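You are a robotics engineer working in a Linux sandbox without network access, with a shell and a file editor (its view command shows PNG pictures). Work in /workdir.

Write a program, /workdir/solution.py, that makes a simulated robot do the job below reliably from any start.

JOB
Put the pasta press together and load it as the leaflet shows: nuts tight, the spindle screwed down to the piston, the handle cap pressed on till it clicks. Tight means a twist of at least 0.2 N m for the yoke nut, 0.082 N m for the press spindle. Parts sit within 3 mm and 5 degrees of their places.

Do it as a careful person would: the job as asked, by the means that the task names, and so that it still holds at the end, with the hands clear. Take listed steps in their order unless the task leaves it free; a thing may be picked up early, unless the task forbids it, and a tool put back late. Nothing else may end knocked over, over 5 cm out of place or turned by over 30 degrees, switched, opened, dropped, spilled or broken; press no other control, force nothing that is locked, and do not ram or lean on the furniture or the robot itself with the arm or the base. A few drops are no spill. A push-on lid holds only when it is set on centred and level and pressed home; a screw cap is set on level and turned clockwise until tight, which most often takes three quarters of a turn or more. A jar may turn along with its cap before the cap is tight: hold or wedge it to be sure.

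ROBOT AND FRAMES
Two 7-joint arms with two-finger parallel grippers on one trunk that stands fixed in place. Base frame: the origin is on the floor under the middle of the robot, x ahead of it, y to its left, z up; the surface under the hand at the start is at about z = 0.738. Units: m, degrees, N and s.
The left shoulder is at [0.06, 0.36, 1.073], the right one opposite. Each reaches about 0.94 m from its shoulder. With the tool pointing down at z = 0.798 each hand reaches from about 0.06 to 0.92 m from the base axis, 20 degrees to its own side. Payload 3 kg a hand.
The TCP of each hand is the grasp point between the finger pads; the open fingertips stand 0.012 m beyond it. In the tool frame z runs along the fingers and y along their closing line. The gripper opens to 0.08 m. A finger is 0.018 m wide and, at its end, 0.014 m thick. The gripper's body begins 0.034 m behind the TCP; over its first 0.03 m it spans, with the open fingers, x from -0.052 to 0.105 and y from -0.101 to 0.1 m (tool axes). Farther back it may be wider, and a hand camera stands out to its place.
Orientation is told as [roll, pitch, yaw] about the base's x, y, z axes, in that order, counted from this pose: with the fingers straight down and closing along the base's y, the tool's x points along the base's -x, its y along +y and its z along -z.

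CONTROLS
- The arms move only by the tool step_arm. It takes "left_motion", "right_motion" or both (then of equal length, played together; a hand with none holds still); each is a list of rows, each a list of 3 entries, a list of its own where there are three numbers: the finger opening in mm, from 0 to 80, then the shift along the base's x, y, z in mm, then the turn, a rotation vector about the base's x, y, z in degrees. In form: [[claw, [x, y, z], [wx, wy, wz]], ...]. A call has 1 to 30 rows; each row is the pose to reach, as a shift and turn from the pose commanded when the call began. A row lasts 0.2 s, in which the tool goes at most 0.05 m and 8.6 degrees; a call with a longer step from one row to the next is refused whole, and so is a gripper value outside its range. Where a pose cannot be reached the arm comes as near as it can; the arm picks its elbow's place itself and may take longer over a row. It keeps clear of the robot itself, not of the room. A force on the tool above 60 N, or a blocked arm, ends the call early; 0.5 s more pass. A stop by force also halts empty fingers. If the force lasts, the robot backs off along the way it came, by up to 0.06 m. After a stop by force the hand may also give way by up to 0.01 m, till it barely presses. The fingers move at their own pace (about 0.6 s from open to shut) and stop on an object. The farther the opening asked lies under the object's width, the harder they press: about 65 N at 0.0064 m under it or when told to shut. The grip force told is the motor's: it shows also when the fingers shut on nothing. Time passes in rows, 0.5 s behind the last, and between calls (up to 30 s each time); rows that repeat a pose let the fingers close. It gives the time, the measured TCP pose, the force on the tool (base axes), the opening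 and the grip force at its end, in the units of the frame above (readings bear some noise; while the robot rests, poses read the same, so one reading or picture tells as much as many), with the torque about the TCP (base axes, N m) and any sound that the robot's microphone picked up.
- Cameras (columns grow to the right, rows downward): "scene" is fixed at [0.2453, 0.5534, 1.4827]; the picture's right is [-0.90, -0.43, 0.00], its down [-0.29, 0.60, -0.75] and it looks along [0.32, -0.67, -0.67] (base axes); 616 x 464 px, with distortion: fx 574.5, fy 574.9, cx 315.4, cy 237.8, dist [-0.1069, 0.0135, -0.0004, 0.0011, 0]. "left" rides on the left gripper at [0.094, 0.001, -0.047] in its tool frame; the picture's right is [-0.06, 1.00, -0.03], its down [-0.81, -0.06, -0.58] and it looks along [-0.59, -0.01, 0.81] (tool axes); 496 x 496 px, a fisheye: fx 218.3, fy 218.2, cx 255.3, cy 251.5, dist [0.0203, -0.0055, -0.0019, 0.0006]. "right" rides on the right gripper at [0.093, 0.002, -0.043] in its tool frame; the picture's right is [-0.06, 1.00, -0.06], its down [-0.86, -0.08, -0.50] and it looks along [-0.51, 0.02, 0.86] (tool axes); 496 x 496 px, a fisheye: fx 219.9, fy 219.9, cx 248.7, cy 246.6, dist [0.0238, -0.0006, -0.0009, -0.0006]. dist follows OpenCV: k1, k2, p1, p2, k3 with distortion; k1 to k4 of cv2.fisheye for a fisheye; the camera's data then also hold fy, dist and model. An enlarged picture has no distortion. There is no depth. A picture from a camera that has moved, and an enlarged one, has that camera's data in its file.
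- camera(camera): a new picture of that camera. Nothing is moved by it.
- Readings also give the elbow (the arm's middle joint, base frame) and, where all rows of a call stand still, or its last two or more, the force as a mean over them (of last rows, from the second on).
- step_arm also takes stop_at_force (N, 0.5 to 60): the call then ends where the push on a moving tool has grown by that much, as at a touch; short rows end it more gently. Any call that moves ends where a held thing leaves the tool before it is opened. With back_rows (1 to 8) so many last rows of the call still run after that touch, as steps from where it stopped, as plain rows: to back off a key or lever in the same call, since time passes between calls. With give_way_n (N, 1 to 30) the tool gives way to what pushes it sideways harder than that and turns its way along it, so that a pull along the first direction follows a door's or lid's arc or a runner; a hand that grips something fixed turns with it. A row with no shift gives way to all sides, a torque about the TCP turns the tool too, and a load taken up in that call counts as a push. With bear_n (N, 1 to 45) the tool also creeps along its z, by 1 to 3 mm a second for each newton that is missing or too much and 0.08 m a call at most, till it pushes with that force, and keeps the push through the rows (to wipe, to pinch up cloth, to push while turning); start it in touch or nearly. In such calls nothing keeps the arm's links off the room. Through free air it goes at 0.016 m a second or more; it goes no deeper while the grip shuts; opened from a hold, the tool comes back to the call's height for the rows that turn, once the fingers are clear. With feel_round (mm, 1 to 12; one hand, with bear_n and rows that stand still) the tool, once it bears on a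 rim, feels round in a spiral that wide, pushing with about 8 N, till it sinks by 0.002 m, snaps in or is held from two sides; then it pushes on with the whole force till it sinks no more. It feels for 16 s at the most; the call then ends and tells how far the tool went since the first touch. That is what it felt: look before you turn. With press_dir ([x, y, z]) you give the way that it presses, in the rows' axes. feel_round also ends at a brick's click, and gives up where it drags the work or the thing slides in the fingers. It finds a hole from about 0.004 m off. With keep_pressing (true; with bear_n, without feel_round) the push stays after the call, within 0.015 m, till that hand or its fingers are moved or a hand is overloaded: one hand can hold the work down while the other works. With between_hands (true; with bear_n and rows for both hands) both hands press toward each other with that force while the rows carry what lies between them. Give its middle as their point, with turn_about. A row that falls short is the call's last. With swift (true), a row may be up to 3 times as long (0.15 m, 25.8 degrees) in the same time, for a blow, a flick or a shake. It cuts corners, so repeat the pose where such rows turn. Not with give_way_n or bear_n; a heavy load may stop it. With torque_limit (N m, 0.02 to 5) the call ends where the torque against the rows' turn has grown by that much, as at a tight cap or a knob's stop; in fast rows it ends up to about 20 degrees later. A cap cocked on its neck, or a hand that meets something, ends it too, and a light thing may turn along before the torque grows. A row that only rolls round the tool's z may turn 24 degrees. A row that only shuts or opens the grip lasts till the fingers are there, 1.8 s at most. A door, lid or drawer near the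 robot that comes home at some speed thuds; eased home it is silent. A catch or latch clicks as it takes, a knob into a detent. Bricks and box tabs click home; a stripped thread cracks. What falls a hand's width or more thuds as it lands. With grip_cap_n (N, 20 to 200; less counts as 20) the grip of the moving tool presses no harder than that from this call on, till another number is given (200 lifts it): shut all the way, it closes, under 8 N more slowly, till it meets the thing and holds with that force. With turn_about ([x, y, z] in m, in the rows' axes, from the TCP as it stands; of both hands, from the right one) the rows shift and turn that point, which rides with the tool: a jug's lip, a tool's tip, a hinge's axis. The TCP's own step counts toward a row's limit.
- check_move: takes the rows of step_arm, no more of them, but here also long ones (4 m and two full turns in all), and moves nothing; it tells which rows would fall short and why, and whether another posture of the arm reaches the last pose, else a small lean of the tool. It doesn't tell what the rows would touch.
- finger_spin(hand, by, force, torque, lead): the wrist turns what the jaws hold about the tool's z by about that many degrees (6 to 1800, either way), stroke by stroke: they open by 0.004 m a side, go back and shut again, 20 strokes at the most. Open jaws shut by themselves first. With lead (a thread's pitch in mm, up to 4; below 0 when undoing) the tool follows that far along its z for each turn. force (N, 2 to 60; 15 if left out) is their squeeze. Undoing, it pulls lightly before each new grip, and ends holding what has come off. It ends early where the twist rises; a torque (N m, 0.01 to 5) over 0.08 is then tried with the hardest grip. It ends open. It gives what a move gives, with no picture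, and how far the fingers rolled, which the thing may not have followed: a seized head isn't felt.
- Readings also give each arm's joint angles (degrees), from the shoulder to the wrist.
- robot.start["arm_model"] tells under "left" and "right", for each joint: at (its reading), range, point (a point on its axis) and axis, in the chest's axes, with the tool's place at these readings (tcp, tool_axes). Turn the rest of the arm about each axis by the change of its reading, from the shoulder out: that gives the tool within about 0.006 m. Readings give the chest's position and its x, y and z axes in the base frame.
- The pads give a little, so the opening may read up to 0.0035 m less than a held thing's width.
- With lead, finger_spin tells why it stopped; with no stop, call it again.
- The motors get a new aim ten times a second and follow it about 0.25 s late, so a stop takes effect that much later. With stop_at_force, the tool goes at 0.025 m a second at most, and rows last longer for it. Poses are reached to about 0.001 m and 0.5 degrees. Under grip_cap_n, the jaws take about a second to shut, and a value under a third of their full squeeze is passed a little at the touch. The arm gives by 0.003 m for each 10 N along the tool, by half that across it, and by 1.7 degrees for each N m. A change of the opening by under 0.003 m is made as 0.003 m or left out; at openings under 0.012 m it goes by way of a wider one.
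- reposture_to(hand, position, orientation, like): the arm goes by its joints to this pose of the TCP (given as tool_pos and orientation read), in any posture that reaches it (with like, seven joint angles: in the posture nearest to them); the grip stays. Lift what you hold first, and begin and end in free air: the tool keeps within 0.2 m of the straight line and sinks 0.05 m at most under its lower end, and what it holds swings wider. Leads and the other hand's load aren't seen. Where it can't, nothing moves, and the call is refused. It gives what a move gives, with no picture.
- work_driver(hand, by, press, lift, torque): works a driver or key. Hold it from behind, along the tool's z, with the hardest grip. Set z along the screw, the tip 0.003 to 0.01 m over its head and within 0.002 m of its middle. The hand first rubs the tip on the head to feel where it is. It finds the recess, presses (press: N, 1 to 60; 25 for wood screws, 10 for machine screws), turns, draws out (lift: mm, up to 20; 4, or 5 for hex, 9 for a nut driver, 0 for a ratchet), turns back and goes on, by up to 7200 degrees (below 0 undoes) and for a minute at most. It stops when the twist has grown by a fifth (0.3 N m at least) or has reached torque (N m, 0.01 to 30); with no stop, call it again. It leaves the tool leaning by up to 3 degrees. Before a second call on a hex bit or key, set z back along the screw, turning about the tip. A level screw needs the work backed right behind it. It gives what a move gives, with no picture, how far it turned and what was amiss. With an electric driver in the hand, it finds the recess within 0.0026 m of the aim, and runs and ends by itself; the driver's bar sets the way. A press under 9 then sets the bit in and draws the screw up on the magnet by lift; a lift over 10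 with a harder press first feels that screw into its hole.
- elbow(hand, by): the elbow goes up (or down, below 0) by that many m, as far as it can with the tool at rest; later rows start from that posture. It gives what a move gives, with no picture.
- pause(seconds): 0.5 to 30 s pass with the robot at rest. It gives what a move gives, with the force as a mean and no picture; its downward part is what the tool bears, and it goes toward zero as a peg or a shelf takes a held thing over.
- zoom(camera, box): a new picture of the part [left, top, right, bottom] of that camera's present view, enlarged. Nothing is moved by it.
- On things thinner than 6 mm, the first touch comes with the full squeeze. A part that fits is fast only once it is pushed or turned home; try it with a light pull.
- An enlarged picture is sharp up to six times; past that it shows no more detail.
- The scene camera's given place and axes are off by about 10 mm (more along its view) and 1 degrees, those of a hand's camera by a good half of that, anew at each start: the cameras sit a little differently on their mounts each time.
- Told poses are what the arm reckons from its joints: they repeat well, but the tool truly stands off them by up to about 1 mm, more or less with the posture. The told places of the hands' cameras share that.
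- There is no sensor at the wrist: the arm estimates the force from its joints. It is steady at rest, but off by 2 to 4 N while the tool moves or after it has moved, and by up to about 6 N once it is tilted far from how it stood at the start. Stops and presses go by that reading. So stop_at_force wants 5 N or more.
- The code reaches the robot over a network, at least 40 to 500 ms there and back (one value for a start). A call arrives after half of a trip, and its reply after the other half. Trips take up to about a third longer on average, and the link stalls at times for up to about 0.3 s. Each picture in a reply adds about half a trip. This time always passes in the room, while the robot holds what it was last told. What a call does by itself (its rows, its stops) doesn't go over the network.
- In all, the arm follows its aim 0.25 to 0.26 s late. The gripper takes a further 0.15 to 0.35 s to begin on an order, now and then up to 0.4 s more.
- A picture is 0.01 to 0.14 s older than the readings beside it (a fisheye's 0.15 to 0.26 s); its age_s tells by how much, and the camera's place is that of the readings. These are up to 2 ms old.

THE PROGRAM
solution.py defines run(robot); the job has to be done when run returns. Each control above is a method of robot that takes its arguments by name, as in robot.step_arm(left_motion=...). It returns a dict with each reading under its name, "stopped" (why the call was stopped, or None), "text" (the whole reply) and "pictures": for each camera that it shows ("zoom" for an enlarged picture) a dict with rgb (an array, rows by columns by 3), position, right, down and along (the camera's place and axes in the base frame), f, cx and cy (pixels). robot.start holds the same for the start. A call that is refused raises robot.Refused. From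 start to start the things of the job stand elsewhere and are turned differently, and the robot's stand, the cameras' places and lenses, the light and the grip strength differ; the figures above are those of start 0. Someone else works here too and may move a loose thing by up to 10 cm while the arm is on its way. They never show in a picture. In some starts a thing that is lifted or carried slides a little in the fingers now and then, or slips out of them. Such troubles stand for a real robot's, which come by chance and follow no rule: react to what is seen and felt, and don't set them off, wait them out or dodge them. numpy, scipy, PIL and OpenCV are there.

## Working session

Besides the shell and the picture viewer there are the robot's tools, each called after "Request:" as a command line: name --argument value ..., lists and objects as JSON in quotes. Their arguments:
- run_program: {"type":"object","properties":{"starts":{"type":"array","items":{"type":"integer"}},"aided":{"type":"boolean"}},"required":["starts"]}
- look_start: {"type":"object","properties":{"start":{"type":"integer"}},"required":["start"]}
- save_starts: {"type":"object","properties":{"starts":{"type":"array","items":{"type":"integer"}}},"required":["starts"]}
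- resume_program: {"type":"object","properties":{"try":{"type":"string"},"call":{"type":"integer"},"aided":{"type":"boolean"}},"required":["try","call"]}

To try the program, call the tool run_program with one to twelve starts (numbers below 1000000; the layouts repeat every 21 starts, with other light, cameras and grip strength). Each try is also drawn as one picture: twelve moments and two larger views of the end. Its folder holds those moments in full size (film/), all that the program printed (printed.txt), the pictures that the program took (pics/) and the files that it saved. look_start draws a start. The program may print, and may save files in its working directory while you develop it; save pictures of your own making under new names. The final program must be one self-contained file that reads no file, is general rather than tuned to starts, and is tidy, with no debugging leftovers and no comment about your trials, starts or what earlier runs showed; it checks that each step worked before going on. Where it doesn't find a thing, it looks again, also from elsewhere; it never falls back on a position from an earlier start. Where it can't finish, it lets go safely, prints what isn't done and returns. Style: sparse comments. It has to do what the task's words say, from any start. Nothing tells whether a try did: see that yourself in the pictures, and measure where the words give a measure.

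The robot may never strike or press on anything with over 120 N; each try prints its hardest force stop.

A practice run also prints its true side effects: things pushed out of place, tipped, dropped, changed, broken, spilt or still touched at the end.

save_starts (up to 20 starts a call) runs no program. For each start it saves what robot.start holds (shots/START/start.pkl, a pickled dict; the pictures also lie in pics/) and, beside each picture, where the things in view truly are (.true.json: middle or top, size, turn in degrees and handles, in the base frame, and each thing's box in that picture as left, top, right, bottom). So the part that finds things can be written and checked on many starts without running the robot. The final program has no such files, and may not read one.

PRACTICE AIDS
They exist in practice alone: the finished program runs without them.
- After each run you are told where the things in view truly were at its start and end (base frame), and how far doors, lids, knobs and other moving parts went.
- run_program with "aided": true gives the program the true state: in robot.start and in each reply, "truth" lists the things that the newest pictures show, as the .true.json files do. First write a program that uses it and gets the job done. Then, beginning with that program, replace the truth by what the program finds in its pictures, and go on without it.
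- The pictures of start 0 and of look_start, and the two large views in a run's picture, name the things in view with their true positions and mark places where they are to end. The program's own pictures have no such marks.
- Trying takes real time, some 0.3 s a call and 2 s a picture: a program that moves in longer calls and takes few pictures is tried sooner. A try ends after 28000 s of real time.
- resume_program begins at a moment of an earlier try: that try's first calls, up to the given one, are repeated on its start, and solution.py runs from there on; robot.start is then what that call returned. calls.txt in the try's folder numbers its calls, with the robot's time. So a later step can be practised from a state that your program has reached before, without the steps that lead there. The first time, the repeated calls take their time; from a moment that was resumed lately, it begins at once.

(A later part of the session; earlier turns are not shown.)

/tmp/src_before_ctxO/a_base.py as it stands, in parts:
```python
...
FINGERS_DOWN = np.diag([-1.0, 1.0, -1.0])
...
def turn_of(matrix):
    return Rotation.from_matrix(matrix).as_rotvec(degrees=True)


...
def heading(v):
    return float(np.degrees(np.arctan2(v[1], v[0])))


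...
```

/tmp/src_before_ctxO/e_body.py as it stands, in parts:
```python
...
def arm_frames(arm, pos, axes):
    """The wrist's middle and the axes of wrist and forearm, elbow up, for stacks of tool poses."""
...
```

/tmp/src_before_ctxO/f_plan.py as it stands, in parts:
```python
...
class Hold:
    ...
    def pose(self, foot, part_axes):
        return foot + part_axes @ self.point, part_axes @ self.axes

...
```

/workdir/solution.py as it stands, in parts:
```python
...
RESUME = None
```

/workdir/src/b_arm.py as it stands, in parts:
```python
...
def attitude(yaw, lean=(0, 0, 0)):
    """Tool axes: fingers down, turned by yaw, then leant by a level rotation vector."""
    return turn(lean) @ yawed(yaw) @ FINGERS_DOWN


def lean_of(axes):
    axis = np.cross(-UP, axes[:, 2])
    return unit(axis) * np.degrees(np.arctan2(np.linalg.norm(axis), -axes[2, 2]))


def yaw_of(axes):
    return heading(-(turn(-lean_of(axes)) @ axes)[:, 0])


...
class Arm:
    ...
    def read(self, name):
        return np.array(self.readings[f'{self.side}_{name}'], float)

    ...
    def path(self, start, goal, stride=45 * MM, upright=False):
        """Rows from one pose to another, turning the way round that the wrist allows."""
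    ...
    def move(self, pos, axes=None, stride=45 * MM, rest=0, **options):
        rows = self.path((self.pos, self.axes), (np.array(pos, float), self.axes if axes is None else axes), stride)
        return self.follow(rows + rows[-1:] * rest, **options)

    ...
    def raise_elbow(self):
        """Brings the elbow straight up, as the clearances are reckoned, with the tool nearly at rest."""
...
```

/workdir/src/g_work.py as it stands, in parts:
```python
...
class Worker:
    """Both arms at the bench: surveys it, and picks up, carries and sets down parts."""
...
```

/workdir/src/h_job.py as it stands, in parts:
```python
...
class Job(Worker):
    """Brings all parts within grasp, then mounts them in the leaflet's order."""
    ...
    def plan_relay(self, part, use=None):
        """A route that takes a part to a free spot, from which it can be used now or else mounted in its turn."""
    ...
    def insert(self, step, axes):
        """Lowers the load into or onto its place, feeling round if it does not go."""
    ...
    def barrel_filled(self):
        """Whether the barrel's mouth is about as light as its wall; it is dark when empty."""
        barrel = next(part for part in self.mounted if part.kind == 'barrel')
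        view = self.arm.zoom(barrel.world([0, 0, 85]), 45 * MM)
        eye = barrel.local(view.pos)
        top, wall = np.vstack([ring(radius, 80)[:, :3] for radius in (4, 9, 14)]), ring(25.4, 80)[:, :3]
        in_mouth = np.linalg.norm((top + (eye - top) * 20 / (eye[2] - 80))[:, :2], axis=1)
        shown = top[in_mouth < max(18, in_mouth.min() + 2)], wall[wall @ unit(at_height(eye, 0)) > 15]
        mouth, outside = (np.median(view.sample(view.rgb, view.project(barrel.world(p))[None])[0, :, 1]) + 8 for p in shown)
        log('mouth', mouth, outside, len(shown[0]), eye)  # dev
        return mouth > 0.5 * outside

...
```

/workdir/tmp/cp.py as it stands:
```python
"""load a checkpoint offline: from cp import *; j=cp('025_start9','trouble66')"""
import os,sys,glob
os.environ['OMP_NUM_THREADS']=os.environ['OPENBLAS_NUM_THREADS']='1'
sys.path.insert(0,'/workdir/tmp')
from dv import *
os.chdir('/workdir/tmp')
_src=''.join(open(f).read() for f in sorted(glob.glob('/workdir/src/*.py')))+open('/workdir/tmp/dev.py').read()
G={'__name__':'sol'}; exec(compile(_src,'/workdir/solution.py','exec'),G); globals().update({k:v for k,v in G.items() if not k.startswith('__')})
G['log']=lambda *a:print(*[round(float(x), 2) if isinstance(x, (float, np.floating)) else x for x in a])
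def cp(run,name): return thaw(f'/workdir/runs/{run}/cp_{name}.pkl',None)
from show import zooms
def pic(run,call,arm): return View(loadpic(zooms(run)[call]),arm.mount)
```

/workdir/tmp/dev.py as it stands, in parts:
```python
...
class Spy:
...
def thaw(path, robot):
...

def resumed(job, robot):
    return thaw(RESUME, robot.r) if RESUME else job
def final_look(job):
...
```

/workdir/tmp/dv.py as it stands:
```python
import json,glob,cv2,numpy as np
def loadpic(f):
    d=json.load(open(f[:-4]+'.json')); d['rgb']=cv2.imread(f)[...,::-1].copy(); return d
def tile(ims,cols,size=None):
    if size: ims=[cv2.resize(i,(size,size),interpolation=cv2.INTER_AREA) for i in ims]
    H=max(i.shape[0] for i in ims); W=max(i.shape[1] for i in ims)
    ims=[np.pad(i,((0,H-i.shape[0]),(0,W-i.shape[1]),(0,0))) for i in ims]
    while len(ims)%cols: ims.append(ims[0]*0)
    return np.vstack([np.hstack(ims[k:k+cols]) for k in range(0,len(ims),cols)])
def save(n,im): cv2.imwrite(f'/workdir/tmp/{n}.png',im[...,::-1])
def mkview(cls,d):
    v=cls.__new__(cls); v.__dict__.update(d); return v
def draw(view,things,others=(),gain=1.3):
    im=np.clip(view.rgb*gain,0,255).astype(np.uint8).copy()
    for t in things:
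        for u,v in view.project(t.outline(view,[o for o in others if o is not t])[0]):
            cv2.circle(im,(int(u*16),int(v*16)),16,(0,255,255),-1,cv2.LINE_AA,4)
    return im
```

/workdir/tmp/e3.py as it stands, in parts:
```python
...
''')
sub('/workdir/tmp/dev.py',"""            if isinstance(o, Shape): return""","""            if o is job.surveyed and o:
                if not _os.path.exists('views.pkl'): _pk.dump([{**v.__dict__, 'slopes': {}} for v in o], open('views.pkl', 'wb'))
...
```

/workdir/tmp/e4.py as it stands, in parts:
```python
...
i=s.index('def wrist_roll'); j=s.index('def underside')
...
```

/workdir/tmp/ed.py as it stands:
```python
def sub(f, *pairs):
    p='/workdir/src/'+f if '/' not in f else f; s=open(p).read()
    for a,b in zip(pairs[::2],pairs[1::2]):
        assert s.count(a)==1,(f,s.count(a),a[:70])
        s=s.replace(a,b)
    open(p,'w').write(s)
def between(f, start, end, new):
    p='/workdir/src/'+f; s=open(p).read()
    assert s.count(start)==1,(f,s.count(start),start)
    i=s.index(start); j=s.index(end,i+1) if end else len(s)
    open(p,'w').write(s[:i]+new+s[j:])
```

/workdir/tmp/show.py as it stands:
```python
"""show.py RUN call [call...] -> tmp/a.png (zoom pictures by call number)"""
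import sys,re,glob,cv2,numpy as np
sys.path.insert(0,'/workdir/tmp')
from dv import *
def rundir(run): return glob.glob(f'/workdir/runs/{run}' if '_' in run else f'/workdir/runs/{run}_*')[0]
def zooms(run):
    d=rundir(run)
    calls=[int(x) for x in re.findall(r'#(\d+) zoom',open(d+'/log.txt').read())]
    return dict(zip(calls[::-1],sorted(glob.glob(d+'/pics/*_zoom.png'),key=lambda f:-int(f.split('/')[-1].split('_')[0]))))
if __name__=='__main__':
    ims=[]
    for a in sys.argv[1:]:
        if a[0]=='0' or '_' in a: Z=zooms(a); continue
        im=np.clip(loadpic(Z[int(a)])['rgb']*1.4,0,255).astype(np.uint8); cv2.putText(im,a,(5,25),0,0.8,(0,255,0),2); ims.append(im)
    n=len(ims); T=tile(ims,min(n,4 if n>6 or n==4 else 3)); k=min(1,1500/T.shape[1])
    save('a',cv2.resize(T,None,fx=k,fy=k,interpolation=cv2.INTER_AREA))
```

```bash
cd /workdir && sed -i "/self.rise(40 \* MM); self.barrel_filled()/d; s/return mouth > 0.5 \* outside/return mouth > 0.4 * outside/" src/h_job.py; SW=1 tmp/lg 039_start0 186 209; echo; SW=1 tmp/lg 039_start7 252 262
```

```text
 #186 t329 r 22r c0 [0.6 0.1 -48.7] S6 -> [440.8 65.6 857.7] F [-0.7 0.4 0.5] Mz 0.09 o 16.6 g 65.5 sw 0/-0/-47 TOUCH
foot [0.85 -0.71 0.24]
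 #187 t331 r 4r c33 [0. 0. 0.] -> [440.8 65.7 857.8] F [-0.6 0.5 0.3] Mz 0.09 o 33.7 g 0.0 sw 0/-0/-47
 #188 t333 r 10r c33 [0. 0. 37.5] S18 -> [440.5 65.8 895.2] F [1.4 0.5 -1.1] Mz -0.18 o 33.7 g 0.0 sw -1/-0/-46
sight pillar [-0.04 0.49] 0.0 0.67 1.92
STUCK []
CHECKPOINT 0 call 190
PICK die 30.33 left 35 0 [433.49 -278.21 737.97]
 #191 t341 r 8r c33 [0. 0. 254.8] -> [440.6 65.8 1150.3] F [-2.5 1.8 -1.8] Mz -0.12 o 33.7 g 0.1 sw -1/-0/-47
 #192 t345 r 16r c33 [-110.7 -565.7 -0.2] -> [329.3 -499.8 1149.5] F [0.4 0.4 -1.6] Mz -0.03 o 33.7 g 0.0 sw -135/-18/-8
 #193 t346 r reposture_to -> [329.9 -500.5 1150. ] F [-0.8 1.4 -0.2] Mz 0.11 o 33.7 g 0.0 sw -4/-0/-27
 #194 t347 r 1r c33 [0.2 -0.1 0.2] -> [329.8 -500.5 1150.1] F [-0.9 1.2 -0.3] Mz 0.11 o 33.7 g 0.0 sw -4/-0/-27
 #195 t348 l 1r c80 [0. 0. 0.] -> [330.4 500.2 1150.5] F [-0.9 -0.8 0.5] Mz -0.07 o 79.9 g 0.1 sw 204/-28/3
 #196 t352 l 11r c80 [36.2 -283.6 -0.1] -> [366.7 216.2 1149.9] F [0.7 1. 0.7] Mz 0.02 o 79.9 g 0.0 sw 76/-24/-12
 #197 t353 l reposture_to -> [366.2 216.1 1150.2] F [-0.1 -0.8 0.7] Mz -0.05 o 79.9 g 0.1 sw -1/-12/-22
 #198 t356 l 10r c80 [31.7 -248.1 0. ] -> [398.4 -32.3 1149.8] F [-0.8 0.4 1.1] Mz -0.04 o 79.9 g 0.0 sw -13/-23/-41
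 #199 t357 l reposture_to -> [398.3 -32. 1149.5] F [0.7 -0.6 1.1] Mz 0.04 o 79.9 g 0.0 sw 1/-26/-39
 #200 t360 l 10r c80 [31.7 -248. 0.1] -> [424.9 -236.7 1150.6] F [-0.1 -1.9 0.4] Mz 0.08 o 79.9 g 0.2 sw 11/-36/-72
TROUBLE <run_path>.Trouble: the left arm was stopped on its way
CHECKPOINT trouble200 call 200
 #201 t365 l 15r c80 [0. 0. 60.] S18 -> [424. -236.6 1209.7] F [0.3 0.3 1.4] Mz -0.01 o 79.9 g 0.1 sw 8/-36/-77
PICK die 30.33 left 35 0 [433.49 -278.21 737.97]
 #202 t368 l 1r c80 [0. 0. 0.] -> [424. -236.6 1209.7] F [0.3 0.2 1.3] Mz -0.01 o 79.9 g 0.0 sw 8/-36/-77
 #203 t370 l 5r c80 [3.1 -39.2 0.5] -> [425.4 -250.4 1210.4] F [0.2 0.6 1. ] Mz -0.09 o 79.9 g 0.1 sw 6/-38/-81
 #204 t371 l reposture_to -> [425.3 -250.3 1210.4] F [-0.2 0.7 1.3] Mz -0.03 o 79.9 g 0.0 sw 2/-35/-82
 #205 t372 l 12r c80 [4.4 -29.5 -422. ] -> [425.6 -250.1 1210.3] F [0. 0.8 1.3] Mz -0.04 o 79.9 g 0.0 sw 2/-35/-82
TROUBLE <run_path>.Trouble: the left arm was stopped on its way
CHECKPOINT trouble205 call 205
 #206 t376 l 15r c80 [-4. 6.6 60. ] S18 -> [421.5 -244.4 1269.3] F [-0.7 -1.2 -0.5] Mz -0.06 o 79.9 g 0.1 sw -3/-36/-88
PICK die 30.33 left 35 0 [433.49 -278.21 737.97]
 #207 t379 l 1r c80 [-0. 0. 0.] -> [421.5 -244.3 1269.3] F [-0.8 -1.2 -0.6] Mz -0.06 o 79.9 g 0.0 sw -3/-36/-88
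 #208 t380 l 2r c80 [-9.8 -4.7 0.5] -> [411.8 -248.6 1270.4] F [-0.5 -0.4 0.6] Mz -0.05 o 79.9 g 0.0 sw -3/-37/-93
 #209 t381 l 13r c80 [18.1 -31.3 -482. ] -> [412.7 -251.3 1230. ] F [0.2 -1.4 1.5] Mz 0.14 o 79.9 g 0.0 sw 1/-37/-87
TROUBLE <run_path>.Trouble: the left arm was stopped on its way
CHECKPOINT trouble209 call 209

 #252 t415 r 4r c0 [0.5 -0.4 -6.9] S18 -> [696.9 -66.5 836.9] F [-1.8 0.2 -2.3] Mz -0.01 o 45.7 g 42.8 sw -19/-74/-70
 #253 t418 r 18r c0 [-0.1 0.1 -15.7] S7 -> [696.5 -66.2 826.3] F [-1.9 -0.1 1.4] Mz -0.15 o 45.7 g 43.4 sw -15/-74/-69 TOUCH
foot [-0.05 -0.1 74.31] 74 True
 #254 t420 r 4r c63 [0. 0. 0.] -> [696.5 -66.1 826.3] F [-1.6 0.3 1.3] Mz -0.16 o 62.6 g 0.1 sw -15/-74/-69
 #255 t422 r 8r c63 [0. 0. 25.] S18 -> [696.1 -65.7 851.3] F [-2. -0.3 -0.4] Mz -0.1 o 62.6 g 0.1 sw -16/-72/-72
gauge die [0.06 0. 73.24] 74 0.59
CHECKPOINT 1 call 257
PICK barrel 8.87 right 0 0 [576.87 144.99 731.15]
 #258 t425 r 6r c80 [0. 0. 161.9] S18 -> [694.3 -67.8 858.1] F [-9.4 -5.8 3.5] Mz 0.38 o 76.0 g 0.0 sw -16/-73/-72 TOUCH
TROUBLE <run_path>.Trouble: the right arm was stopped on its way
CHECKPOINT trouble258 call 258
 #259 t427 r 15r c80 [0. 0. 60.] S18 -> [693.5 -66.4 861.9] F [-6.1 -0.9 3.2] Mz 0.38 o 78.7 g 0.1 sw -17/-73/-73 TOUCH
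 #260 t428 r 3r c80 [-1.2 -0.2 0.6] -> [693.4 -66.4 861.9] F [-1.6 0.6 2.8] Mz 0.37 o 78.7 g 0.0 sw -17/-73/-73
 #261 t431 r 14r c80 [0. 0. 55.3] S18 -> [692.4 -66. 912.8] F [-2.3 2.5 -4.7] Mz -0.09 o 79.1 g 0.0 sw -20/-66/-80
PICK barrel 8.87 right 0 0 [576.87 144.99 731.15]
 #262 t436 r 5r c80 [0. 0. 100.] S18 -> [692.4 -67.6 1015.2] F [-0.7 0. -0.2] Mz -0.2 o 79.7 g 0.1 sw -20/-55/-94
```

```bash
cd /workdir && tmp/lg 039_start20 590 612; echo; tmp/lg 039_start10 184 204;  echo; tmp/lg 039_start15 200 217
```

```text
 #590 t1573 r 1r c80 [0. 0. 20.] -> [735.1 -175. 1081.6] F [-1.8 -1.5 -0.7] o 79.9 g 0.0
 #591 t1577 r 15r c80 [64.2 208.3 0.1] -> [799.7 33.6 1082. ] F [-0.8 -2.6 -1.5] o 79.9 g 0.1
 #592 t1578 r reposture_to -> [799.6 33.2 1082.2] F [-1. -2.1 -3. ] o 79.9 g 0.0
 #593 t1581 r 9r c80 [-0.1 -0.1 -296.7] -> [799.3 33.3 785.6] F [-0.3 -1.7 -1. ] o 79.9 g 0.1
sight handle [0.61 -0.3 ] -0.06 0.39 1.0
 #597 t1586 r 4r c31 [0.6 -0.3 -0.1] -> [800.4 32.7 785.3] F [-1. -2. -0.8] o 31.2 g 0.0
 #598 t1589 r 9r c31 [-0.1 0. -32.7] S10 -> [799.9 32.8 752.7] F [-0.7 -1.9 -1.5] o 31.2 g 0.1
 #599 t1591 r 5r c0 [0. 0. 0.] -> [800.1 32.9 753.6] F [-0.7 -2. 0.5] o 13.2 g 56.1
opening 13.2 14.82
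 #600 t1594 r 13r c0 [0. 0. 50.] S18 -> [800. 32.4 802.2] F [-1. -1. -2.3] o 12.8 g 55.7
SET DOWN handle [520. -87.7 735.32]
 #601 t1597 r 7r c0 [0. 0. 171.3] -> [799.6 32.9 974.2] F [-0.8 -1.7 -3. ] o 12.8 g 56.0
 #602 t1600 r 13r c0 [-279.8 -164.7 -0.1] -> [519.9 -131.7 973.7] F [0.1 -2.6 -2.3] o 12.8 g 56.2
 #603 t1602 r reposture_to -> [520.1 -131.5 973.7] F [0. -2.6 -2.3] o 12.8 g 55.8
 #604 t1604 r 8r c0 [0. -0. -175.1] -> [520. -131.5 798.5] F [-0.1 -2.7 -1.1] o 12.3 g 56.0
in hand handle [-3.8 -0.05 -7.91] -0.95 0.24 4
 #610 t1613 r 22r c0 [-0. -0.8 -57. ] S6 -> [520.2 -132.3 756.8] F [-0.7 -2.4 -0.7] o 13.2 g 55.9 TOUCH
foot [-0.03 0.21 11.46]
TROUBLE <run_path>.Trouble: the handle could not be set down
CHECKPOINT trouble610 call 610
SET DOWN handle [560. -27.7 735.32]
 #611 t1615 r 4r c0 [0. 0. 50.5] -> [519.7 -132.7 807.2] F [-0.8 -3.2 -2.1] o 13.2 g 55.9
 #612 t1617 r 6r c0 [40.2 60. 0.1] -> [560.2 -72.2 807. ] F [-2.2 -2.4 -1.8] o 13.2 g 56.1

 #184 t349 l 1r c0 [0. 0. 9.8] -> [803.8 167.8 818. ] F [-2.3 0.4 -3. ] o 34.0 g 42.7
 #185 t352 l 13r c0 [-344.1 40.2 -0. ] -> [460.4 208.2 817.8] F [-0.2 -1. -3.1] o 34.0 g 43.4
 #186 t353 l 1r c0 [-0.1 -0.1 -14.7] -> [460.2 208.1 802.9] F [-2. -1. -3.1] o 34.0 g 42.4
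in hand yoke [-1.02 0.15 0.09] -1.21 0.52 0
 #192 t360 l 22r c0 [-0.2 0.6 -48.9] S6 -> [460.1 208.5 764. ] F [-0.3 -1.6 -2.8] o 33.8 g 42.8 TOUCH
foot [0.28 0.12 5.79]
TROUBLE <run_path>.Trouble: the yoke could not be set down
CHECKPOINT trouble192 call 192
SET DOWN yoke [460. 307.7 743.23]
 #193 t363 l 4r c0 [0. 0. 54.1] -> [459.5 208.7 818.2] F [-1.8 -1.7 -3. ] o 33.8 g 42.8
 #194 t365 l 7r c0 [-0.3 99.6 -0.1] -> [459.1 307.9 818. ] F [-1.3 -0.4 -3.1] o 33.8 g 43.3
 #195 t367 l reposture_to -> [459.4 307.7 818.2] F [-1.3 -0.9 -3.2] o 33.8 g 42.8
 #196 t368 l 1r c0 [0.1 0.1 -14.8] -> [459.5 308.2 803.8] F [-1.7 -0.6 -2.5] o 33.8 g 43.1
in hand yoke [0.56 -0.21 8.7 ] 0.19 0.52 1
 #202 t376 l 20r c0 [0.5 -0.5 -40.5] S6 -> [460.2 308. 767.3] F [-2.6 1.5 -3. ] o 33.8 g 43.1 TOUCH
foot [0.2 0.17 0.4 ]
 #203 t378 l 4r c50 [0. 0. 0.] -> [460.4 308. 767.3] F [-2.2 0.8 0. ] o 49.9 g 0.1
 #204 t380 l 9r c50 [0. 0. 30.] S18 -> [460. 307.8 796.9] F [-3. 1.8 -2. ] o 49.9 g 0.0

 #200 t368 l 13r c0 [0. 0. 50.] S18 -> [815.9 15.1 915.5] F [1. -1. -2.8] o 16.3 g 48.2
SET DOWN pillar [560. 125.98 743.68]
 #201 t371 l 9r c0 [-34.8 15.9 210.2] -> [781.6 31. 1126.1] F [1.4 0.2 -1.5] o 16.3 g 48.1
 #202 t374 l 10r c0 [-221.1 95.2 0. ] -> [560.1 126. 1126.1] F [0.2 -0.5 -2. ] o 16.3 g 47.9
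 #203 t376 l 9r c0 [0. 0. -215.] -> [559.6 126.2 911. ] F [0.4 0.2 -2. ] o 16.3 g 48.5
in hand pillar [0.17 -0.06 -0.56] 0.14 0.49 0
 #208 t382 l 22r c0 [0.1 0. -49.5] S6 -> [560.4 125.5 879.7] F [1.4 -0.1 0.8] o 15.9 g 47.9 TOUCH
foot [0.71 -0.66 14.13]
TROUBLE <run_path>.Trouble: the pillar could not be set down
CHECKPOINT trouble208 call 208
SET DOWN pillar [580. 105.98 743.68]
 #209 t385 l 1r c0 [0. 0. 30.9] -> [559.7 125.9 910.5] F [0.8 0.5 -0.2] o 15.9 g 48.0
 #210 t387 l 5r c0 [20.1 -19.5 0. ] -> [580.2 106.1 910.5] F [1.7 -0.7 -1.6] o 15.9 g 48.2
 #211 t388 l 1r c0 [-0. 0. 0.] -> [580.3 106.2 910.4] F [2.2 -1. -1.7] o 15.9 g 48.2
in hand pillar [4.11 -0.5 12.44] 0.03 0.35 2
 #216 t395 l 19r c0 [1.7 -0.8 -36. ] S6 -> [582. 105.8 879.8] F [1.7 -1.3 -0.5] o 15.9 g 48.0 TOUCH
foot [-0.19 0.64 1.27]
 #217 t397 l 4r c33 [0. 0. 0.] -> [582.1 105.7 879.7] F [2.1 -1.4 1.1] o 33.9 g 0.1
```

```bash
cd /workdir && tmp/lg 039_start20 611 632; python tmp/show.py 039_start20 607 608 609 616 617 618 626 627 628; grep -A3 -E "^ *200" runs/039_start0/calls.txt | cut -c1-400
```

```text
 #611 t1615 r 4r c0 [0. 0. 50.5] -> [519.7 -132.7 807.2] F [-0.8 -3.2 -2.1] o 13.2 g 55.9
 #612 t1617 r 6r c0 [40.2 60. 0.1] -> [560.2 -72.2 807. ] F [-2.2 -2.4 -1.8] o 13.2 g 56.1
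 #613 t1619 r reposture_to -> [560. -72.4 807.4] F [-1.1 -2.3 -2. ] o 13.2 g 56.4
 #614 t1620 r 1r c0 [-0. -0.1 -16.6] -> [560.7 -72.4 791.1] F [-0.7 -3.7 -1.4] o 13.2 g 55.8
in hand handle [-0.78 -0.02 -3.6 ] 1.34 0.38 4
 #620 t1628 r 22r c0 [-0.2 0.2 -53.9] S6 -> [560. -71.9 756.7] F [-0.1 -2.9 -1.8] o 13.2 g 55.8 TOUCH
foot [-0.2 0.21 15.48]
TROUBLE <run_path>.Trouble: the handle could not be set down
CHECKPOINT trouble620 call 620
SET DOWN handle [500. -87.7 735.32]
 #621 t1630 r 4r c0 [0. 0. 50.6] -> [559.5 -72.4 807.8] F [0.4 -2.5 -1.8] o 13.2 g 56.4
 #622 t1632 r 6r c0 [-59.6 -60. -0.2] -> [500.1 -132.3 807.1] F [-1. -3.1 -1.2] o 13.2 g 55.9
 #623 t1634 r reposture_to -> [500.2 -132. 807.8] F [-0.4 -2.6 -1.5] o 13.2 g 55.7
 #624 t1635 r 1r c0 [0. 0. -21.3] -> [500.4 -132.4 785.7] F [-1. -3.4 -1.8] o 13.2 g 55.9
in hand handle [-2.05 0.06 -5.57] 0.02 0.59 4
 #630 t1643 r 22r c0 [-0. 0.1 -54.9] S6 -> [500.7 -132.2 757. ] F [-1. -1.8 -0.2] o 13.2 g 56.6 TOUCH
foot [0.5 -0.08 21.94]
TROUBLE <run_path>.Trouble: the handle could not be set down
CHECKPOINT trouble630 call 630
TROUBLE <run_path>.Trouble: the handle cannot be moved
CHECKPOINT trouble630 call 630
TROUBLE <run_path>.Trouble: the handle cannot be moved
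CHECKPOINT trouble630 call 630
TROUBLE <run_path>.Trouble: the handle cannot be moved
CHECKPOINT trouble630 call 630
200 360.2 s step_arm
201 364.8 s step_arm
202 368.4 s step_arm
203 369.5 s step_armTraceback (most recent call last):
  File "/workdir/tmp/show.py", line 14, in <module>
    im=np.clip(loadpic(Z[int(a)])['rgb']*1.4,0,255).astype(np.uint8); cv2.putText(im,a,(5,25),0,0.8,(0,255,0),2); ims.append(im)
                       ~^^^^^^^^
KeyError: 616
```

View /workdir/tmp/a.png

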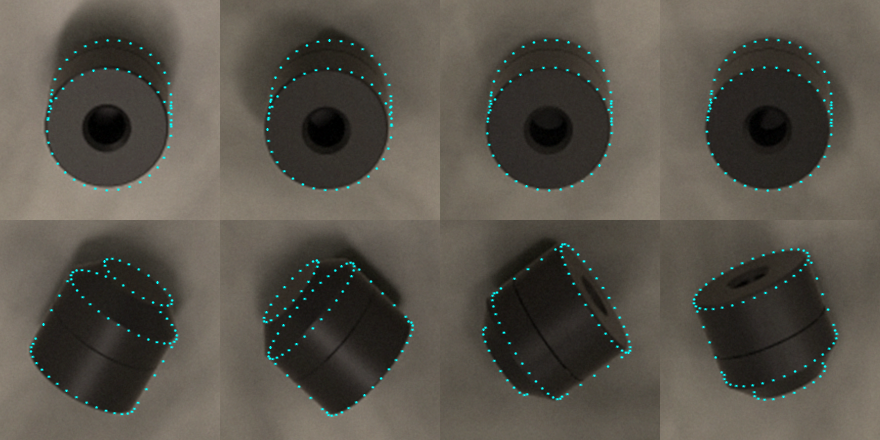

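```bash
cd /workdir && grep -E "PICK handle" runs/039_start20/log.txt; python tmp/show.py 039_start20 607 608 609 627 628 629
```

```text
PICK handle 32.72 right -20 -45 [824.99  69.13 735.32]
```

View /workdir/tmp/a.png

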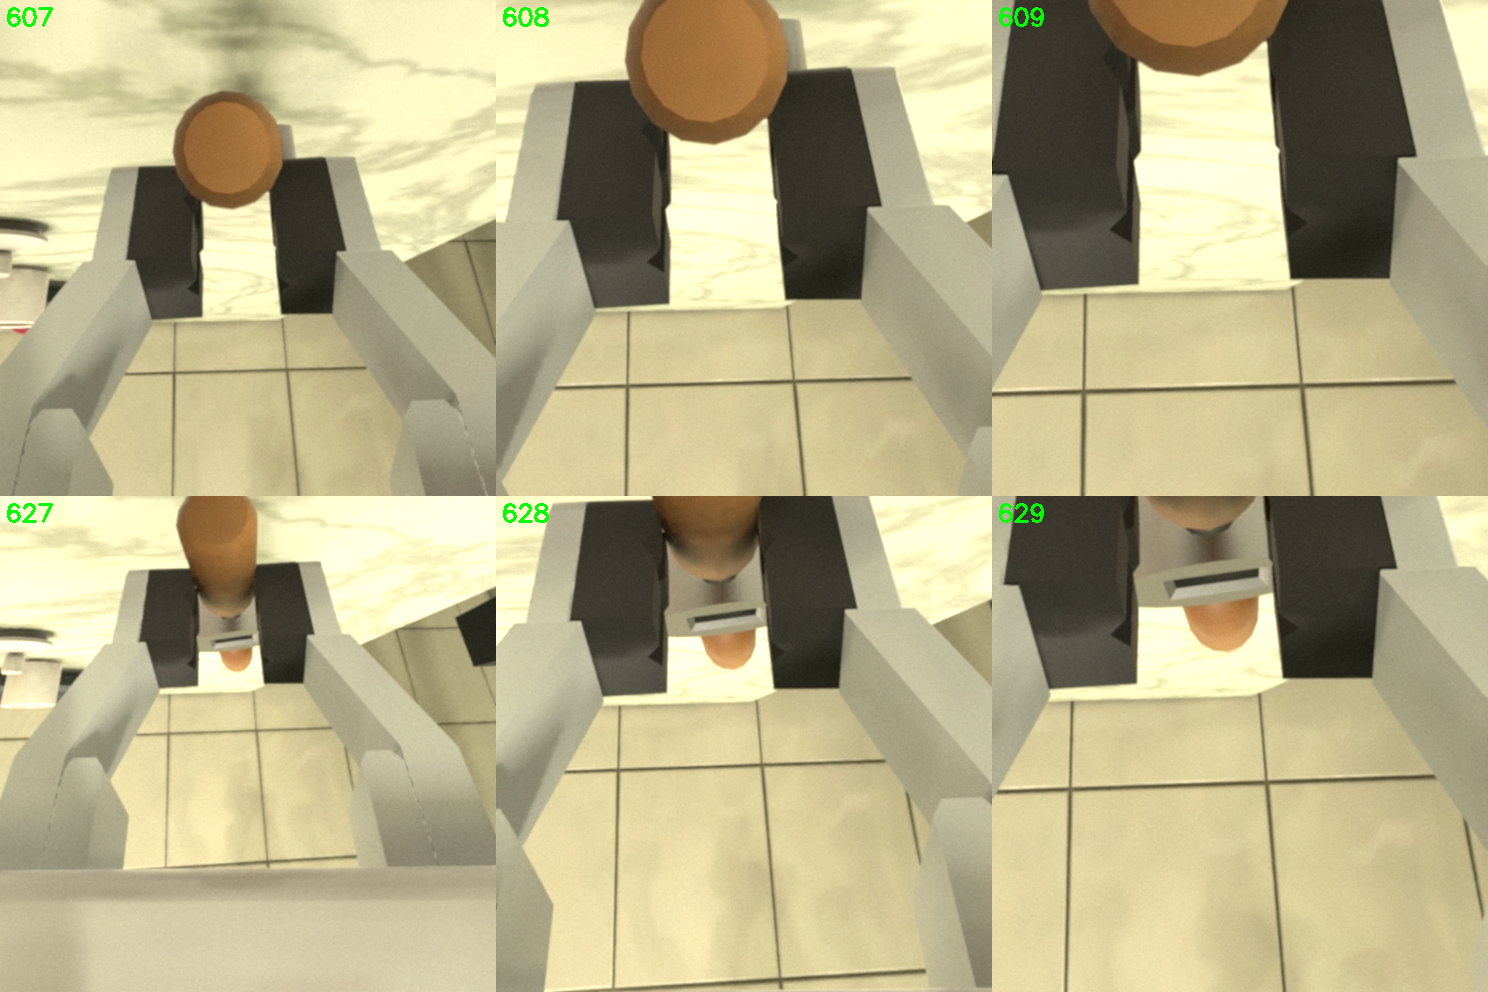

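```bash
cd /workdir && tmp/ev 039_start13 300 420; tmp/lg 039_start13 324 336; tmp/lg 039_start13 355 366
```

```text
in hand pillar [0.06 -0.05 0.17] -0.01 0.65 0|foot [-0.4 -0.62 -0.53]|sight pillar [-0.02 -0.32] 0.0 0.55 1.61|STUCK []
PICK die 45.31 left 40 0 [685.96 236.59 746.99]|sight die [0.52 -0.05] 0.0 0.71 1.36|opening 44.0 45.16|in hand die [-0.07 -0.09 -0.01] -0.11 0.7 0|guide [0.75 0.25 0.03] 0.0 0.6|foot [0.9 0.18 74.38] 74 True|gauge die [0.09 -0.02 78.05] 74 0.39|TROUBLE the die is not home
PICK die 45.33 left 40 0 [749.73 183.33 820.41]|sight die [1.44 0.81] 0.0 0.64 0.4|opening 44.0 45.16|in hand die [-3.85 -0.27 3.63] -0.79 0.65 1|guide [0.81 0.22 0.13] 0.0 0.58|foot [0.2 -0.32 74.03] 74 True|gauge die [0.1 -0.02 75.32] 74 0.45
PICK barrel 11.98 left 0 0 [850.03 462.42 746.99]|TROUBLE the left arm was stopped on its way|TROUBLE the left hand is caught|TROUBLE the left hand is caught
PICK barrel 11.98 left 0 0 [850.03 462.42 746.99]|sight barrel [0.98 -0.25] 0.0 0.64 1.75|opening 47.0 47.04
in hand die [-0.07 -0.09 -0.01] -0.11 0.7 0
guide [0.75 0.25 0.03] 0.0 0.6
 #327 t561 l 4r c0 [-0.1 0.5 -6.4] S18 -> [745.6 184.8 849.3] F [1.3 1. -4.2] o 44.0 g 58.7
 #328 t563 l 17r c0 [0.1 0. -15.4] S7 -> [745.9 185. 841.9] F [1.2 2.3 -2.8] o 44.0 g 57.7 TOUCH
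 #329 t564 l 4r c0 [0. 0.3 -3.5] -> [745.8 184.9 839. ] F [1.4 2.2 -2.5] o 44.0 g 57.5
 #330 t566 l 3r c0 [0. 0.3 -0.6] -> [745.4 185.8 838.9] F [1.4 1.9 -1.1] o 44.0 g 58.3
 #331 t567 l 3r c0 [0. 0. -0.5] -> [745.4 185.8 838.8] F [1.4 1.8 -0.9] o 44.0 g 58.4
foot [0.9 0.18 74.38] 74 True
 #332 t569 l 4r c61 [0. 0. 0.] -> [745.5 185.8 837.7] F [0.9 1.6 -0.2] o 61.1 g 0.0
 #333 t571 l 8r c61 [0. 0. 25.] S18 -> [745.5 185. 863. ] F [0.6 2.7 -1.7] o 61.1 g 0.0
gauge die [0.09 -0.02 78.05] 74 0.39
TROUBLE <run_path>.Trouble: the die is not home
CHECKPOINT trouble335 call 335
 #336 t576 l 15r c61 [0. 0. 60.] S18 -> [745.3 185.3 923. ] F [-0.1 1.9 -0.7] o 61.1 g 0.1
PICK die 45.33 left 40 0 [749.73 183.33 820.41]
 #355 t615 l 17r c0 [0. -0.1 -15.1] S7 -> [745.9 184.9 843.5] F [-1.3 3.3 -0.8] o 43.7 g 55.6 TOUCH
foot [0.2 -0.32 74.03] 74 True
 #356 t617 l 4r c61 [0. 0. 0.] -> [745.9 184.9 843.5] F [-0.9 3.4 -0.7] o 60.7 g 0.0
 #357 t619 l 8r c61 [0. 0. 25.] S18 -> [746.1 185.1 868.5] F [-0.2 2.9 -1.3] o 60.7 g 0.0
gauge die [0.1 -0.02 75.32] 74 0.45
CHECKPOINT 1 call 359
PICK barrel 11.98 left 0 0 [850.03 462.42 746.99]
 #360 t623 l 6r c80 [0. 0. 162.2] S18 -> [743.9 185.5 874.3] F [-6. 5.4 -6.1] o 77.3 g 0.0 TOUCH
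TROUBLE <run_path>.Trouble: the left arm was stopped on its way
CHECKPOINT trouble360 call 360
 #361 t624 l 14r c80 [0. 0. 60.] S18 -> [743.9 185.5 874.5] F [-7.1 5. -6.3] o 77.3 g 0.0 TOUCH
 #362 t626 l 4r c80 [-1.4 1. -1.3] -> [743.9 185.5 874.5] F [-6.1 3.1 -5.4] o 77.3 g 0.0
 #363 t627 l 15r c80 [0. 0. 61.1] S18 -> [744.1 185.4 875. ] F [-5.8 4.2 -8.7] o 77.3 g 0.0 TOUCH
 #364 t629 l 4r c80 [-1.2 0.8 -1.7] -> [744.1 185.4 875. ] F [-4.9 2.1 -6.5] o 77.3 g 0.0
 #365 t630 l 15r c80 [0. 0. 60.4] S18 -> [744.1 185.4 875.2] F [-5.9 1.5 -10.7] o 77.3 g 0.0 TOUCH
 #366 t632 l 4r c80 [-1.2 0.3 -2.1] -> [744. 185.4 875.2] F [-3.4 -0.5 -7.9] o 77.3 g 0.1
```

```bash
cd /workdir && C=2500 tmp/ev 039_start13 500 660; SW=1 tmp/lg 039_start13 640 653; grep -E "FOUND|poses|RIGHTING|fallen" runs/039_start10/log.txt | cut -c1-150 | tail -12; grep -E "FOUND|poses|RIGHTING" runs/039_start13/log.txt | cut -c1-150
```

```text
opening 16.6 16.93|TROUBLE the left arm was stopped on its way| poses [(180, 90, 0.61), (0, 90, 0.6), (0, 0, 0.24), (210, 90, 0.23)]|FOUND pillar 90 [576.64 109.88 755.45] -170.36 0.99 0.61|RIGHTING pillar 7.69 0 inf
PICK pillar 7.69 right 0 0 [637.85 120.28 755.45]|sight pillar [6.84 6.19] -0.05 0.1 0.29|TROUBLE the pillar is not where it was| poses [(180, 90, 0.93), (0, 90, 0.88), (210, 90, 0.23), (150, 90, 0.23)]|FOUND pillar 90 [578.58 100.97 755.45] -171.8 0.69 0.93|RIGHTING pillar 7.78 0 inf
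PICK pillar 7.78 right 0 0 [640.04 109.82 755.45]|sight pillar [-1.15 -1.06] -0.01 0.27 0.65|opening 15.2 16.93|SET DOWN pillar [540. 111.66 746.99]|TROUBLE the right arm was stopped on its way|SET DOWN pillar [540. 111.66 746.99]|TROUBLE the right arm was stopped on its way|SET DOWN pillar [540. 111.66 746.99]|TROUBLE the right arm was stopped on its way|SET DOWN pillar [540. 111.66 746.99]|TROUBLE the right arm was stopped on its way|SET DOWN pillar [540. 111.66 746.99]
 #640 t1107 r 13r c0 [0. 0. 50.] S18 -> [542.4 94.5 813. ] F [1.2 -1. 0.4] Mz -0.08 o 15.2 g 58.5 sw -6/-8/42
SET DOWN pillar [540. 111.66 746.99]
 #641 t1109 r 5r c0 [0. 0. 76.9] -> [542. 94.6 889.5] F [0.9 -0.1 1.1] Mz -0.06 o 15.2 g 58.0 sw -6/-7/41
 #642 t1112 r 11r c0 [-2.1 3.3 -0. ] -> [540. 98.3 889.9] F [2.3 1.5 0. ] Mz -0.15 o 15.2 g 58.2 sw -19/-32/10
 #643 t1115 r 10r c0 [-1.8 2.8 -0.1] -> [538.5 100.8 889.1] F [1.5 1.7 0.8] Mz -0.09 o 15.2 g 58.1 sw 108/-54/7
 #644 t1117 r reposture_to -> [538. 101.2 889.2] F [3.3 0.1 -0.6] Mz -0.18 o 15.2 g 58.3 sw 61/-5/-50
 #645 t1119 r reposture_to -> [538.5 100.7 889.3] F [4.8 0.4 1.6] Mz -0.07 o 15.2 g 57.8 sw 29/36/-94
 #646 t1121 r 10r c0 [-1.9 2.9 0. ] -> [536.8 103.1 889.5] F [4. 1.6 0.2] Mz -0.17 o 15.2 g 57.9 sw 87/1/-76
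 #649 t1122 r 11r c0 [-1.7 3.2 -0.1] -> [537.1 103.9 891. ] F [3.5 1.4 0.6] Mz -0.12 o 15.2 g 58.1 sw 95/-1/-74
TROUBLE <run_path>.Trouble: the right arm was stopped on its way
CHECKPOINT trouble649 call 649
SET DOWN pillar [540. 111.66 746.99]
 #650 t1123 r 1r c0 [0. 0. 0.] -> [537.2 103.8 891. ] F [3.3 1.2 0.6] Mz -0.12 o 15.2 g 58.0 sw 95/-1/-74
 #651 t1124 r 11r c0 [-2.1 2.5 0. ] -> [537.8 104.6 891.9] F [2.8 1.3 2.5] Mz -0.21 o 15.2 g 58.0 sw 97/-1/-75
TROUBLE <run_path>.Trouble: the right arm was stopped on its way
CHECKPOINT trouble651 call 651
SET DOWN pillar [540. 111.66 746.99]
 #652 t1126 r 1r c0 [0. 0. 0.] -> [537.6 104.6 891.6] F [2.9 1.2 2.6] Mz -0.2 o 15.2 g 57.8 sw 98/-1/-75
 #653 t1127 r 11r c0 [-2.1 2.1 0.3] -> [537.8 105.9 892.5] F [4.1 0.9 0.6] Mz -0.15 o 15.2 g 57.7 sw 98/-1/-76
TROUBLE <run_path>.Trouble: the right arm was stopped on its way
CHECKPOINT trouble653 call 653
SET DOWN pillar [540. 111.66 746.99]
  fallen? pillar 80 90 [ 662.5  -110.88  827.37] 72.0 0.11 0.0
  fallen? pillar 80 90 [ 725.5  -130.38  827.37] 80.0 0.1 0.5
  fallen? pillar 80 90 [ 707.5  -130.38  827.37] 76.0 0.1 0.0
  fallen? pillar 80 90 [713.5  -98.88 827.37] 76.0 0.09 0.0
  fallen? pillar 80 90 [ 674.5  -118.38  827.37] 88.0 0.09 0.0
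  fallen? pillar 80 90 [ 691.   -118.38  827.37] 100.0 0.09 0.0
  poses [(0, 90, 0.71), (180, 90, 0.67), (30, 90, 0.28), (0, 0, 0.27)]
FOUND pillar 90 [ 741.61 -214.04  751.74] 14.13 1.23 0.71
RIGHTING pillar inf None inf
RIGHTING pillar inf None inf
RIGHTING pillar inf None inf
RIGHTING pillar inf None inf
  poses [(0, 0, 1.03), (330, 90, 0.29), (240, 90, 0.28), (300, 90, 0.28)]
FOUND piston 0 [487.44 127.43 764.86] 0.0 1.17 1.03
  poses [(180, 90, 0.61), (0, 90, 0.6), (0, 0, 0.24), (210, 90, 0.23)]
FOUND pillar 90 [576.64 109.88 755.45] -170.36 0.99 0.61
RIGHTING pillar 7.69 0 inf
  poses [(180, 90, 0.93), (0, 90, 0.88), (210, 90, 0.23), (150, 90, 0.23)]
FOUND pillar 90 [578.58 100.97 755.45] -171.8 0.69 0.93
RIGHTING pillar 7.78 0 inf
```

```bash
cd /workdir && ls runs/039_start10/film | tail -4; python - <<'E'
import cv2,glob,numpy as np
ims=[cv2.imread(sorted(glob.glob(f'runs/039_start{s}/film/*'))[-1]) for s in (10,13)]
print([i.shape for i in ims])
cv2.imwrite('tmp/a.png',np.hstack(ims))
E
```

```text
08_291s.png
09_360s.png
10_452s.png
11_541s.png
[(400, 640, 3), (400, 640, 3)]
```

View /workdir/tmp/a.png

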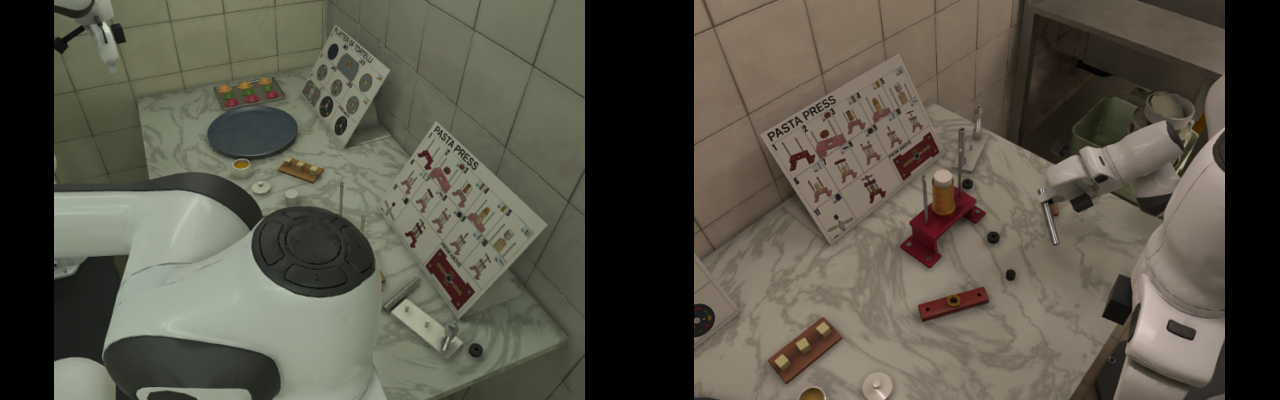

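```bash
cd /workdir/tmp && python - <<'E'
from cp import *
for run,n in (('039_start13','trouble649'),('039_start13','trouble653'),('039_start0','trouble200'),('039_start0','trouble209')):
    j=cp(run,n); a=j.arm
    print(a.side,a.read('joint angles'),a.read('orientation'),a.read('elbow'),lean_of(a.axes),yaw_of(a.axes)); print([l for l in j.readings['text'].split('\n') if not l.startswith(('left','right','chest'))], j.readings['stopped'])
    if j.load: print(turn_of(j.hold.axes@FINGERS_DOWN)); w,t=j.plan_relay(j.load); p,ax=j.grip.pose(t.pos,w.put); print(lean_of(ax),yaw_of(ax),arm_frames(a,p[None],ax[None])[0])
print(a.model['range'])
E
```

```text
right [ 79.5  41.7 -36.5 126.8  -1.  -32.7 -74.4] [-53.   11.3 131.5] [ 0.15 -0.11  1.26] [ 29.4 -45.1   0. ] 137.14772796666745
['clock: 1122.2'] None
[-119.27   -0.    134.81]
[ 47.48 -68.08   0.  ] -145.07316972817227 [[ 0.41 -0.06  0.93]]
right [ 80.7  42.2 -37.7 126.5  -1.1 -32.5 -76.1] [-52.8  13.7 132.9] [ 0.15 -0.11  1.26] [ 35.45 -57.06   0.  ] 171.59269999593639
['clock: 1126.7'] None
[-119.27   -0.    134.81]
[ 47.48 -68.08   0.  ] -145.07316972817227 [[ 0.41 -0.06  0.93]]
left [ 62.2  26.9   7.1  73.3 -36.4  83.8 -72.5] [   5.5   32.6 -144.8] [0.15 0.16 1.32] [ 13.99 -29.9    0.  ] -146.40944286207255
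['clock: 360.2'] None
left [ 68.4  32.6   2.9  53.8 -36.7  96.4 -87.3] [   0.    35.1 -154.9] [0.14 0.14 1.29] [ 14.89 -31.79   0.  ] -154.9
['clock: 381.4'] None
[[-164.  164.]
 [ -99.   99.]
 [-164.  164.]
 [   6.  174.]
 [-164.  164.]
 [ -33.  179.]
 [-209.  119.]]
```

```bash
cd /workdir && cat > tmp/x7.py <<'E'
def run(robot):
    robot = Spy(robot); job = resumed(Job(robot), robot)
    l, r = job.arms
    def chk():
        print(robot.check_move(left_motion=[[80, [5, -45, 0], [0, 0, 0]], [80, [5, -100, 0], [0, 0, 0]], [80, [5, -150, -200], [0, 0, 0]]])['text'][-500:])
    chk()
    for p in ([0.25, -0.6, 1.15], [0.12, -0.68, 1.15]):
        r.move(p, attitude(heading(np.array(p) - r.shoulder))); r.raise_elbow(); print(r.read('tool_pos'), r.read('joint angles'), r.read('elbow'))
        chk()
E
tmp/build 039_start0 trouble200 tmp/x7.py
```

```text
CHECKPOINT trouble200 call 200
```

Request:
resume_program --try "039_start0" --call 200

```text
start 0: the program crashed; ended at 360 s after 0 calls; force stops 0; side effects: none; picture: runs/040_start0/film.png
truly, at the start (base frame, m): bronze die middle [0.435, -0.278, 0.746], turned -30.0 degrees; press barrel middle [0.579, 0.185, 0.786], turned -174.0 degrees; roll of stiff dough middle [0.646, 0.06, 0.772], turned -68.0 degrees; press piston middle [0.572, 0.09, 0.756], turned 117.0 degrees; press pillar middle [0.779, -0.213, 0.813], turned 164.0 degrees; press pillar middle [0.744, -0.232, 0.813], turned -150.0 degrees; press yoke middle [0.559, -0.045, 0.75], turned 168.0 degrees; press handle middle [0.77, 0.089, 0.746], turned -94.0 degrees; yoke nut middle [0.618, -0.354, 0.746], turned -31.0 degrees; yoke nut middle [0.504, -0.141, 0.746], turned 124.0 degrees; press spindle middle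 [0.667, -0.283, 0.809], turned -27.0 degrees; sauce pot lid middle [0.544, 0.328, 0.752], turned -34.0 degrees
truly, at the end (base frame, m): bronze die middle [0.435, -0.278, 0.746], turned -30.0 degrees; press barrel middle [0.579, 0.185, 0.786], turned -174.0 degrees; roll of stiff dough middle [0.646, 0.06, 0.772], turned -68.0 degrees; press piston middle [0.572, 0.09, 0.756], turned 117.0 degrees; press pillar middle [0.441, 0.065, 0.801], turned -112.0 degrees; press pillar middle [0.744, -0.232, 0.813], turned -150.0 degrees; press yoke middle [0.559, -0.045, 0.75], turned 168.0 degrees; press handle middle [0.77, 0.089, 0.746], turned -94.0 degrees; yoke nut middle [0.618, -0.354, 0.746], turned -31.0 degrees; yoke nut middle [0.504, -0.141, 0.746], turned 124.0 degrees; press spindle middle [0.667, -0.283, 0.809], turned -27.0 degrees; handle cap middle [0.8, 0.051, 0.747], turned 146.0 degrees
Traceback (most recent call last):
  File "solution.py", line 2330, in run
    robot = Spy(robot); job = resumed(Job(robot), robot)
                                      ~~~^^^^^^^
  File "solution.py", line 1482, in __init__
    self.arms = tuple(Arm(robot, self.readings, side) for side in ('left', 'right'))
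                ~~~~~^^^^^^^^^^^^^^^^^^^^^^^^^^^^^^^^^^^^^^^^^^^^^^^^^^^^^^^^^^^^^^^
  File "solution.py", line 1482, in <genexpr>
    self.arms = tuple(Arm(robot, self.readings, side) for side in ('left', 'right'))
                      ~~~^^^^^^^^^^^^^^^^^^^^^^^^^^^^
  File "solution.py", line 259, in __init__
    self.lens = View(robot.start['pictures'][side], self.mount)
                     ~~~~~~~~~~~~~~~~~~~~~~~^^^^^^
KeyError: 'left'
```

```bash
cd /workdir && python - <<'E'
import sys; sys.path.insert(0,'tmp')
from ed import *
sub('/workdir/tmp/dev.py', """def resumed(job, robot):
    return thaw(RESUME, robot.r) if RESUME else job""", """_init = Worker.__init__
Worker.__init__ = lambda self, robot: None if RESUME else _init(self, robot)
def resumed(job, robot):
    return thaw(RESUME, robot.r) if RESUME else job""")
E
tmp/build 039_start0 trouble200 tmp/x7.py
```

```text
CHECKPOINT trouble200 call 200
```

Request:
resume_program --try "039_start0" --call 200

```text
start 0: the program ran to its end; ended at 367 s after 6 calls; force stops 0; side effects: none; picture: runs/041_start0/film.png
truly, at the start (base frame, m): bronze die middle [0.435, -0.278, 0.746], turned -30.0 degrees; press barrel middle [0.579, 0.185, 0.786], turned -174.0 degrees; roll of stiff dough middle [0.646, 0.06, 0.772], turned -68.0 degrees; press piston middle [0.572, 0.09, 0.756], turned 117.0 degrees; press pillar middle [0.779, -0.213, 0.813], turned 164.0 degrees; press pillar middle [0.744, -0.232, 0.813], turned -150.0 degrees; press yoke middle [0.559, -0.045, 0.75], turned 168.0 degrees; press handle middle [0.77, 0.089, 0.746], turned -94.0 degrees; yoke nut middle [0.618, -0.354, 0.746], turned -31.0 degrees; yoke nut middle [0.504, -0.141, 0.746], turned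 124.0 degrees; press spindle middle [0.667, -0.283, 0.809], turned -27.0 degrees; sauce pot lid middle [0.544, 0.328, 0.752], turned -34.0 degrees
truly, at the end (base frame, m): bronze die middle [0.435, -0.278, 0.746], turned -30.0 degrees; press barrel middle [0.579, 0.185, 0.786], turned -174.0 degrees; roll of stiff dough middle [0.646, 0.06, 0.772], turned -68.0 degrees; press piston middle [0.572, 0.09, 0.756], turned 117.0 degrees; press pillar middle [0.441, 0.065, 0.801], turned -112.0 degrees; press pillar middle [0.744, -0.232, 0.813], turned -150.0 degrees; press yoke middle [0.559, -0.045, 0.75], turned 168.0 degrees; press handle middle [0.77, 0.089, 0.746], turned -94.0 degrees; yoke nut middle [0.618, -0.354, 0.746], turned -31.0 degrees; yoke nut middle [0.504, -0.141, 0.746], turned 124.0 degrees; press spindle middle [0.667, -0.283, 0.809], turned -27.0 degrees; handle cap middle [0.8, 0.051, 0.747], turned 146.0 degrees
left hand would fall short: row 1, 2, 3 (row 1: the arm would meet the other arm; short by 0.044 m and 0.0 degrees; no clear posture reaches the last pose from here; it does with the tool turned by [-21.0, -15.0, -16.0] degrees about the base axes)
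[ 0.25 -0.6   1.15] [-46.7 -47.   -3.8 147.8  -2.6  79.1   3.1] [-0.06 -0.24  1.35]
left hand would fall short: row 2, 3 (row 2: the arm is stretched; short by 0.03 m and 0.0 degrees; no clear posture reaches the last pose from here; it does with the tool turned by [-21.0, -15.0, -16.0] degrees about the base axes)
[ 0.12 -0.68  1.15] [-77.2 -43.1  -1.7 145.6  -1.2  77.6   1.2] [ 0.02 -0.21  1.36]
left hand would fall short: row 2, 3 (row 2: the arm is stretched; short by 0.03 m and 0.0 degrees; no clear posture reaches the last pose from here; it does with the tool turned by [-21.0, -15.0, -16.0] degrees about the base axes)
```

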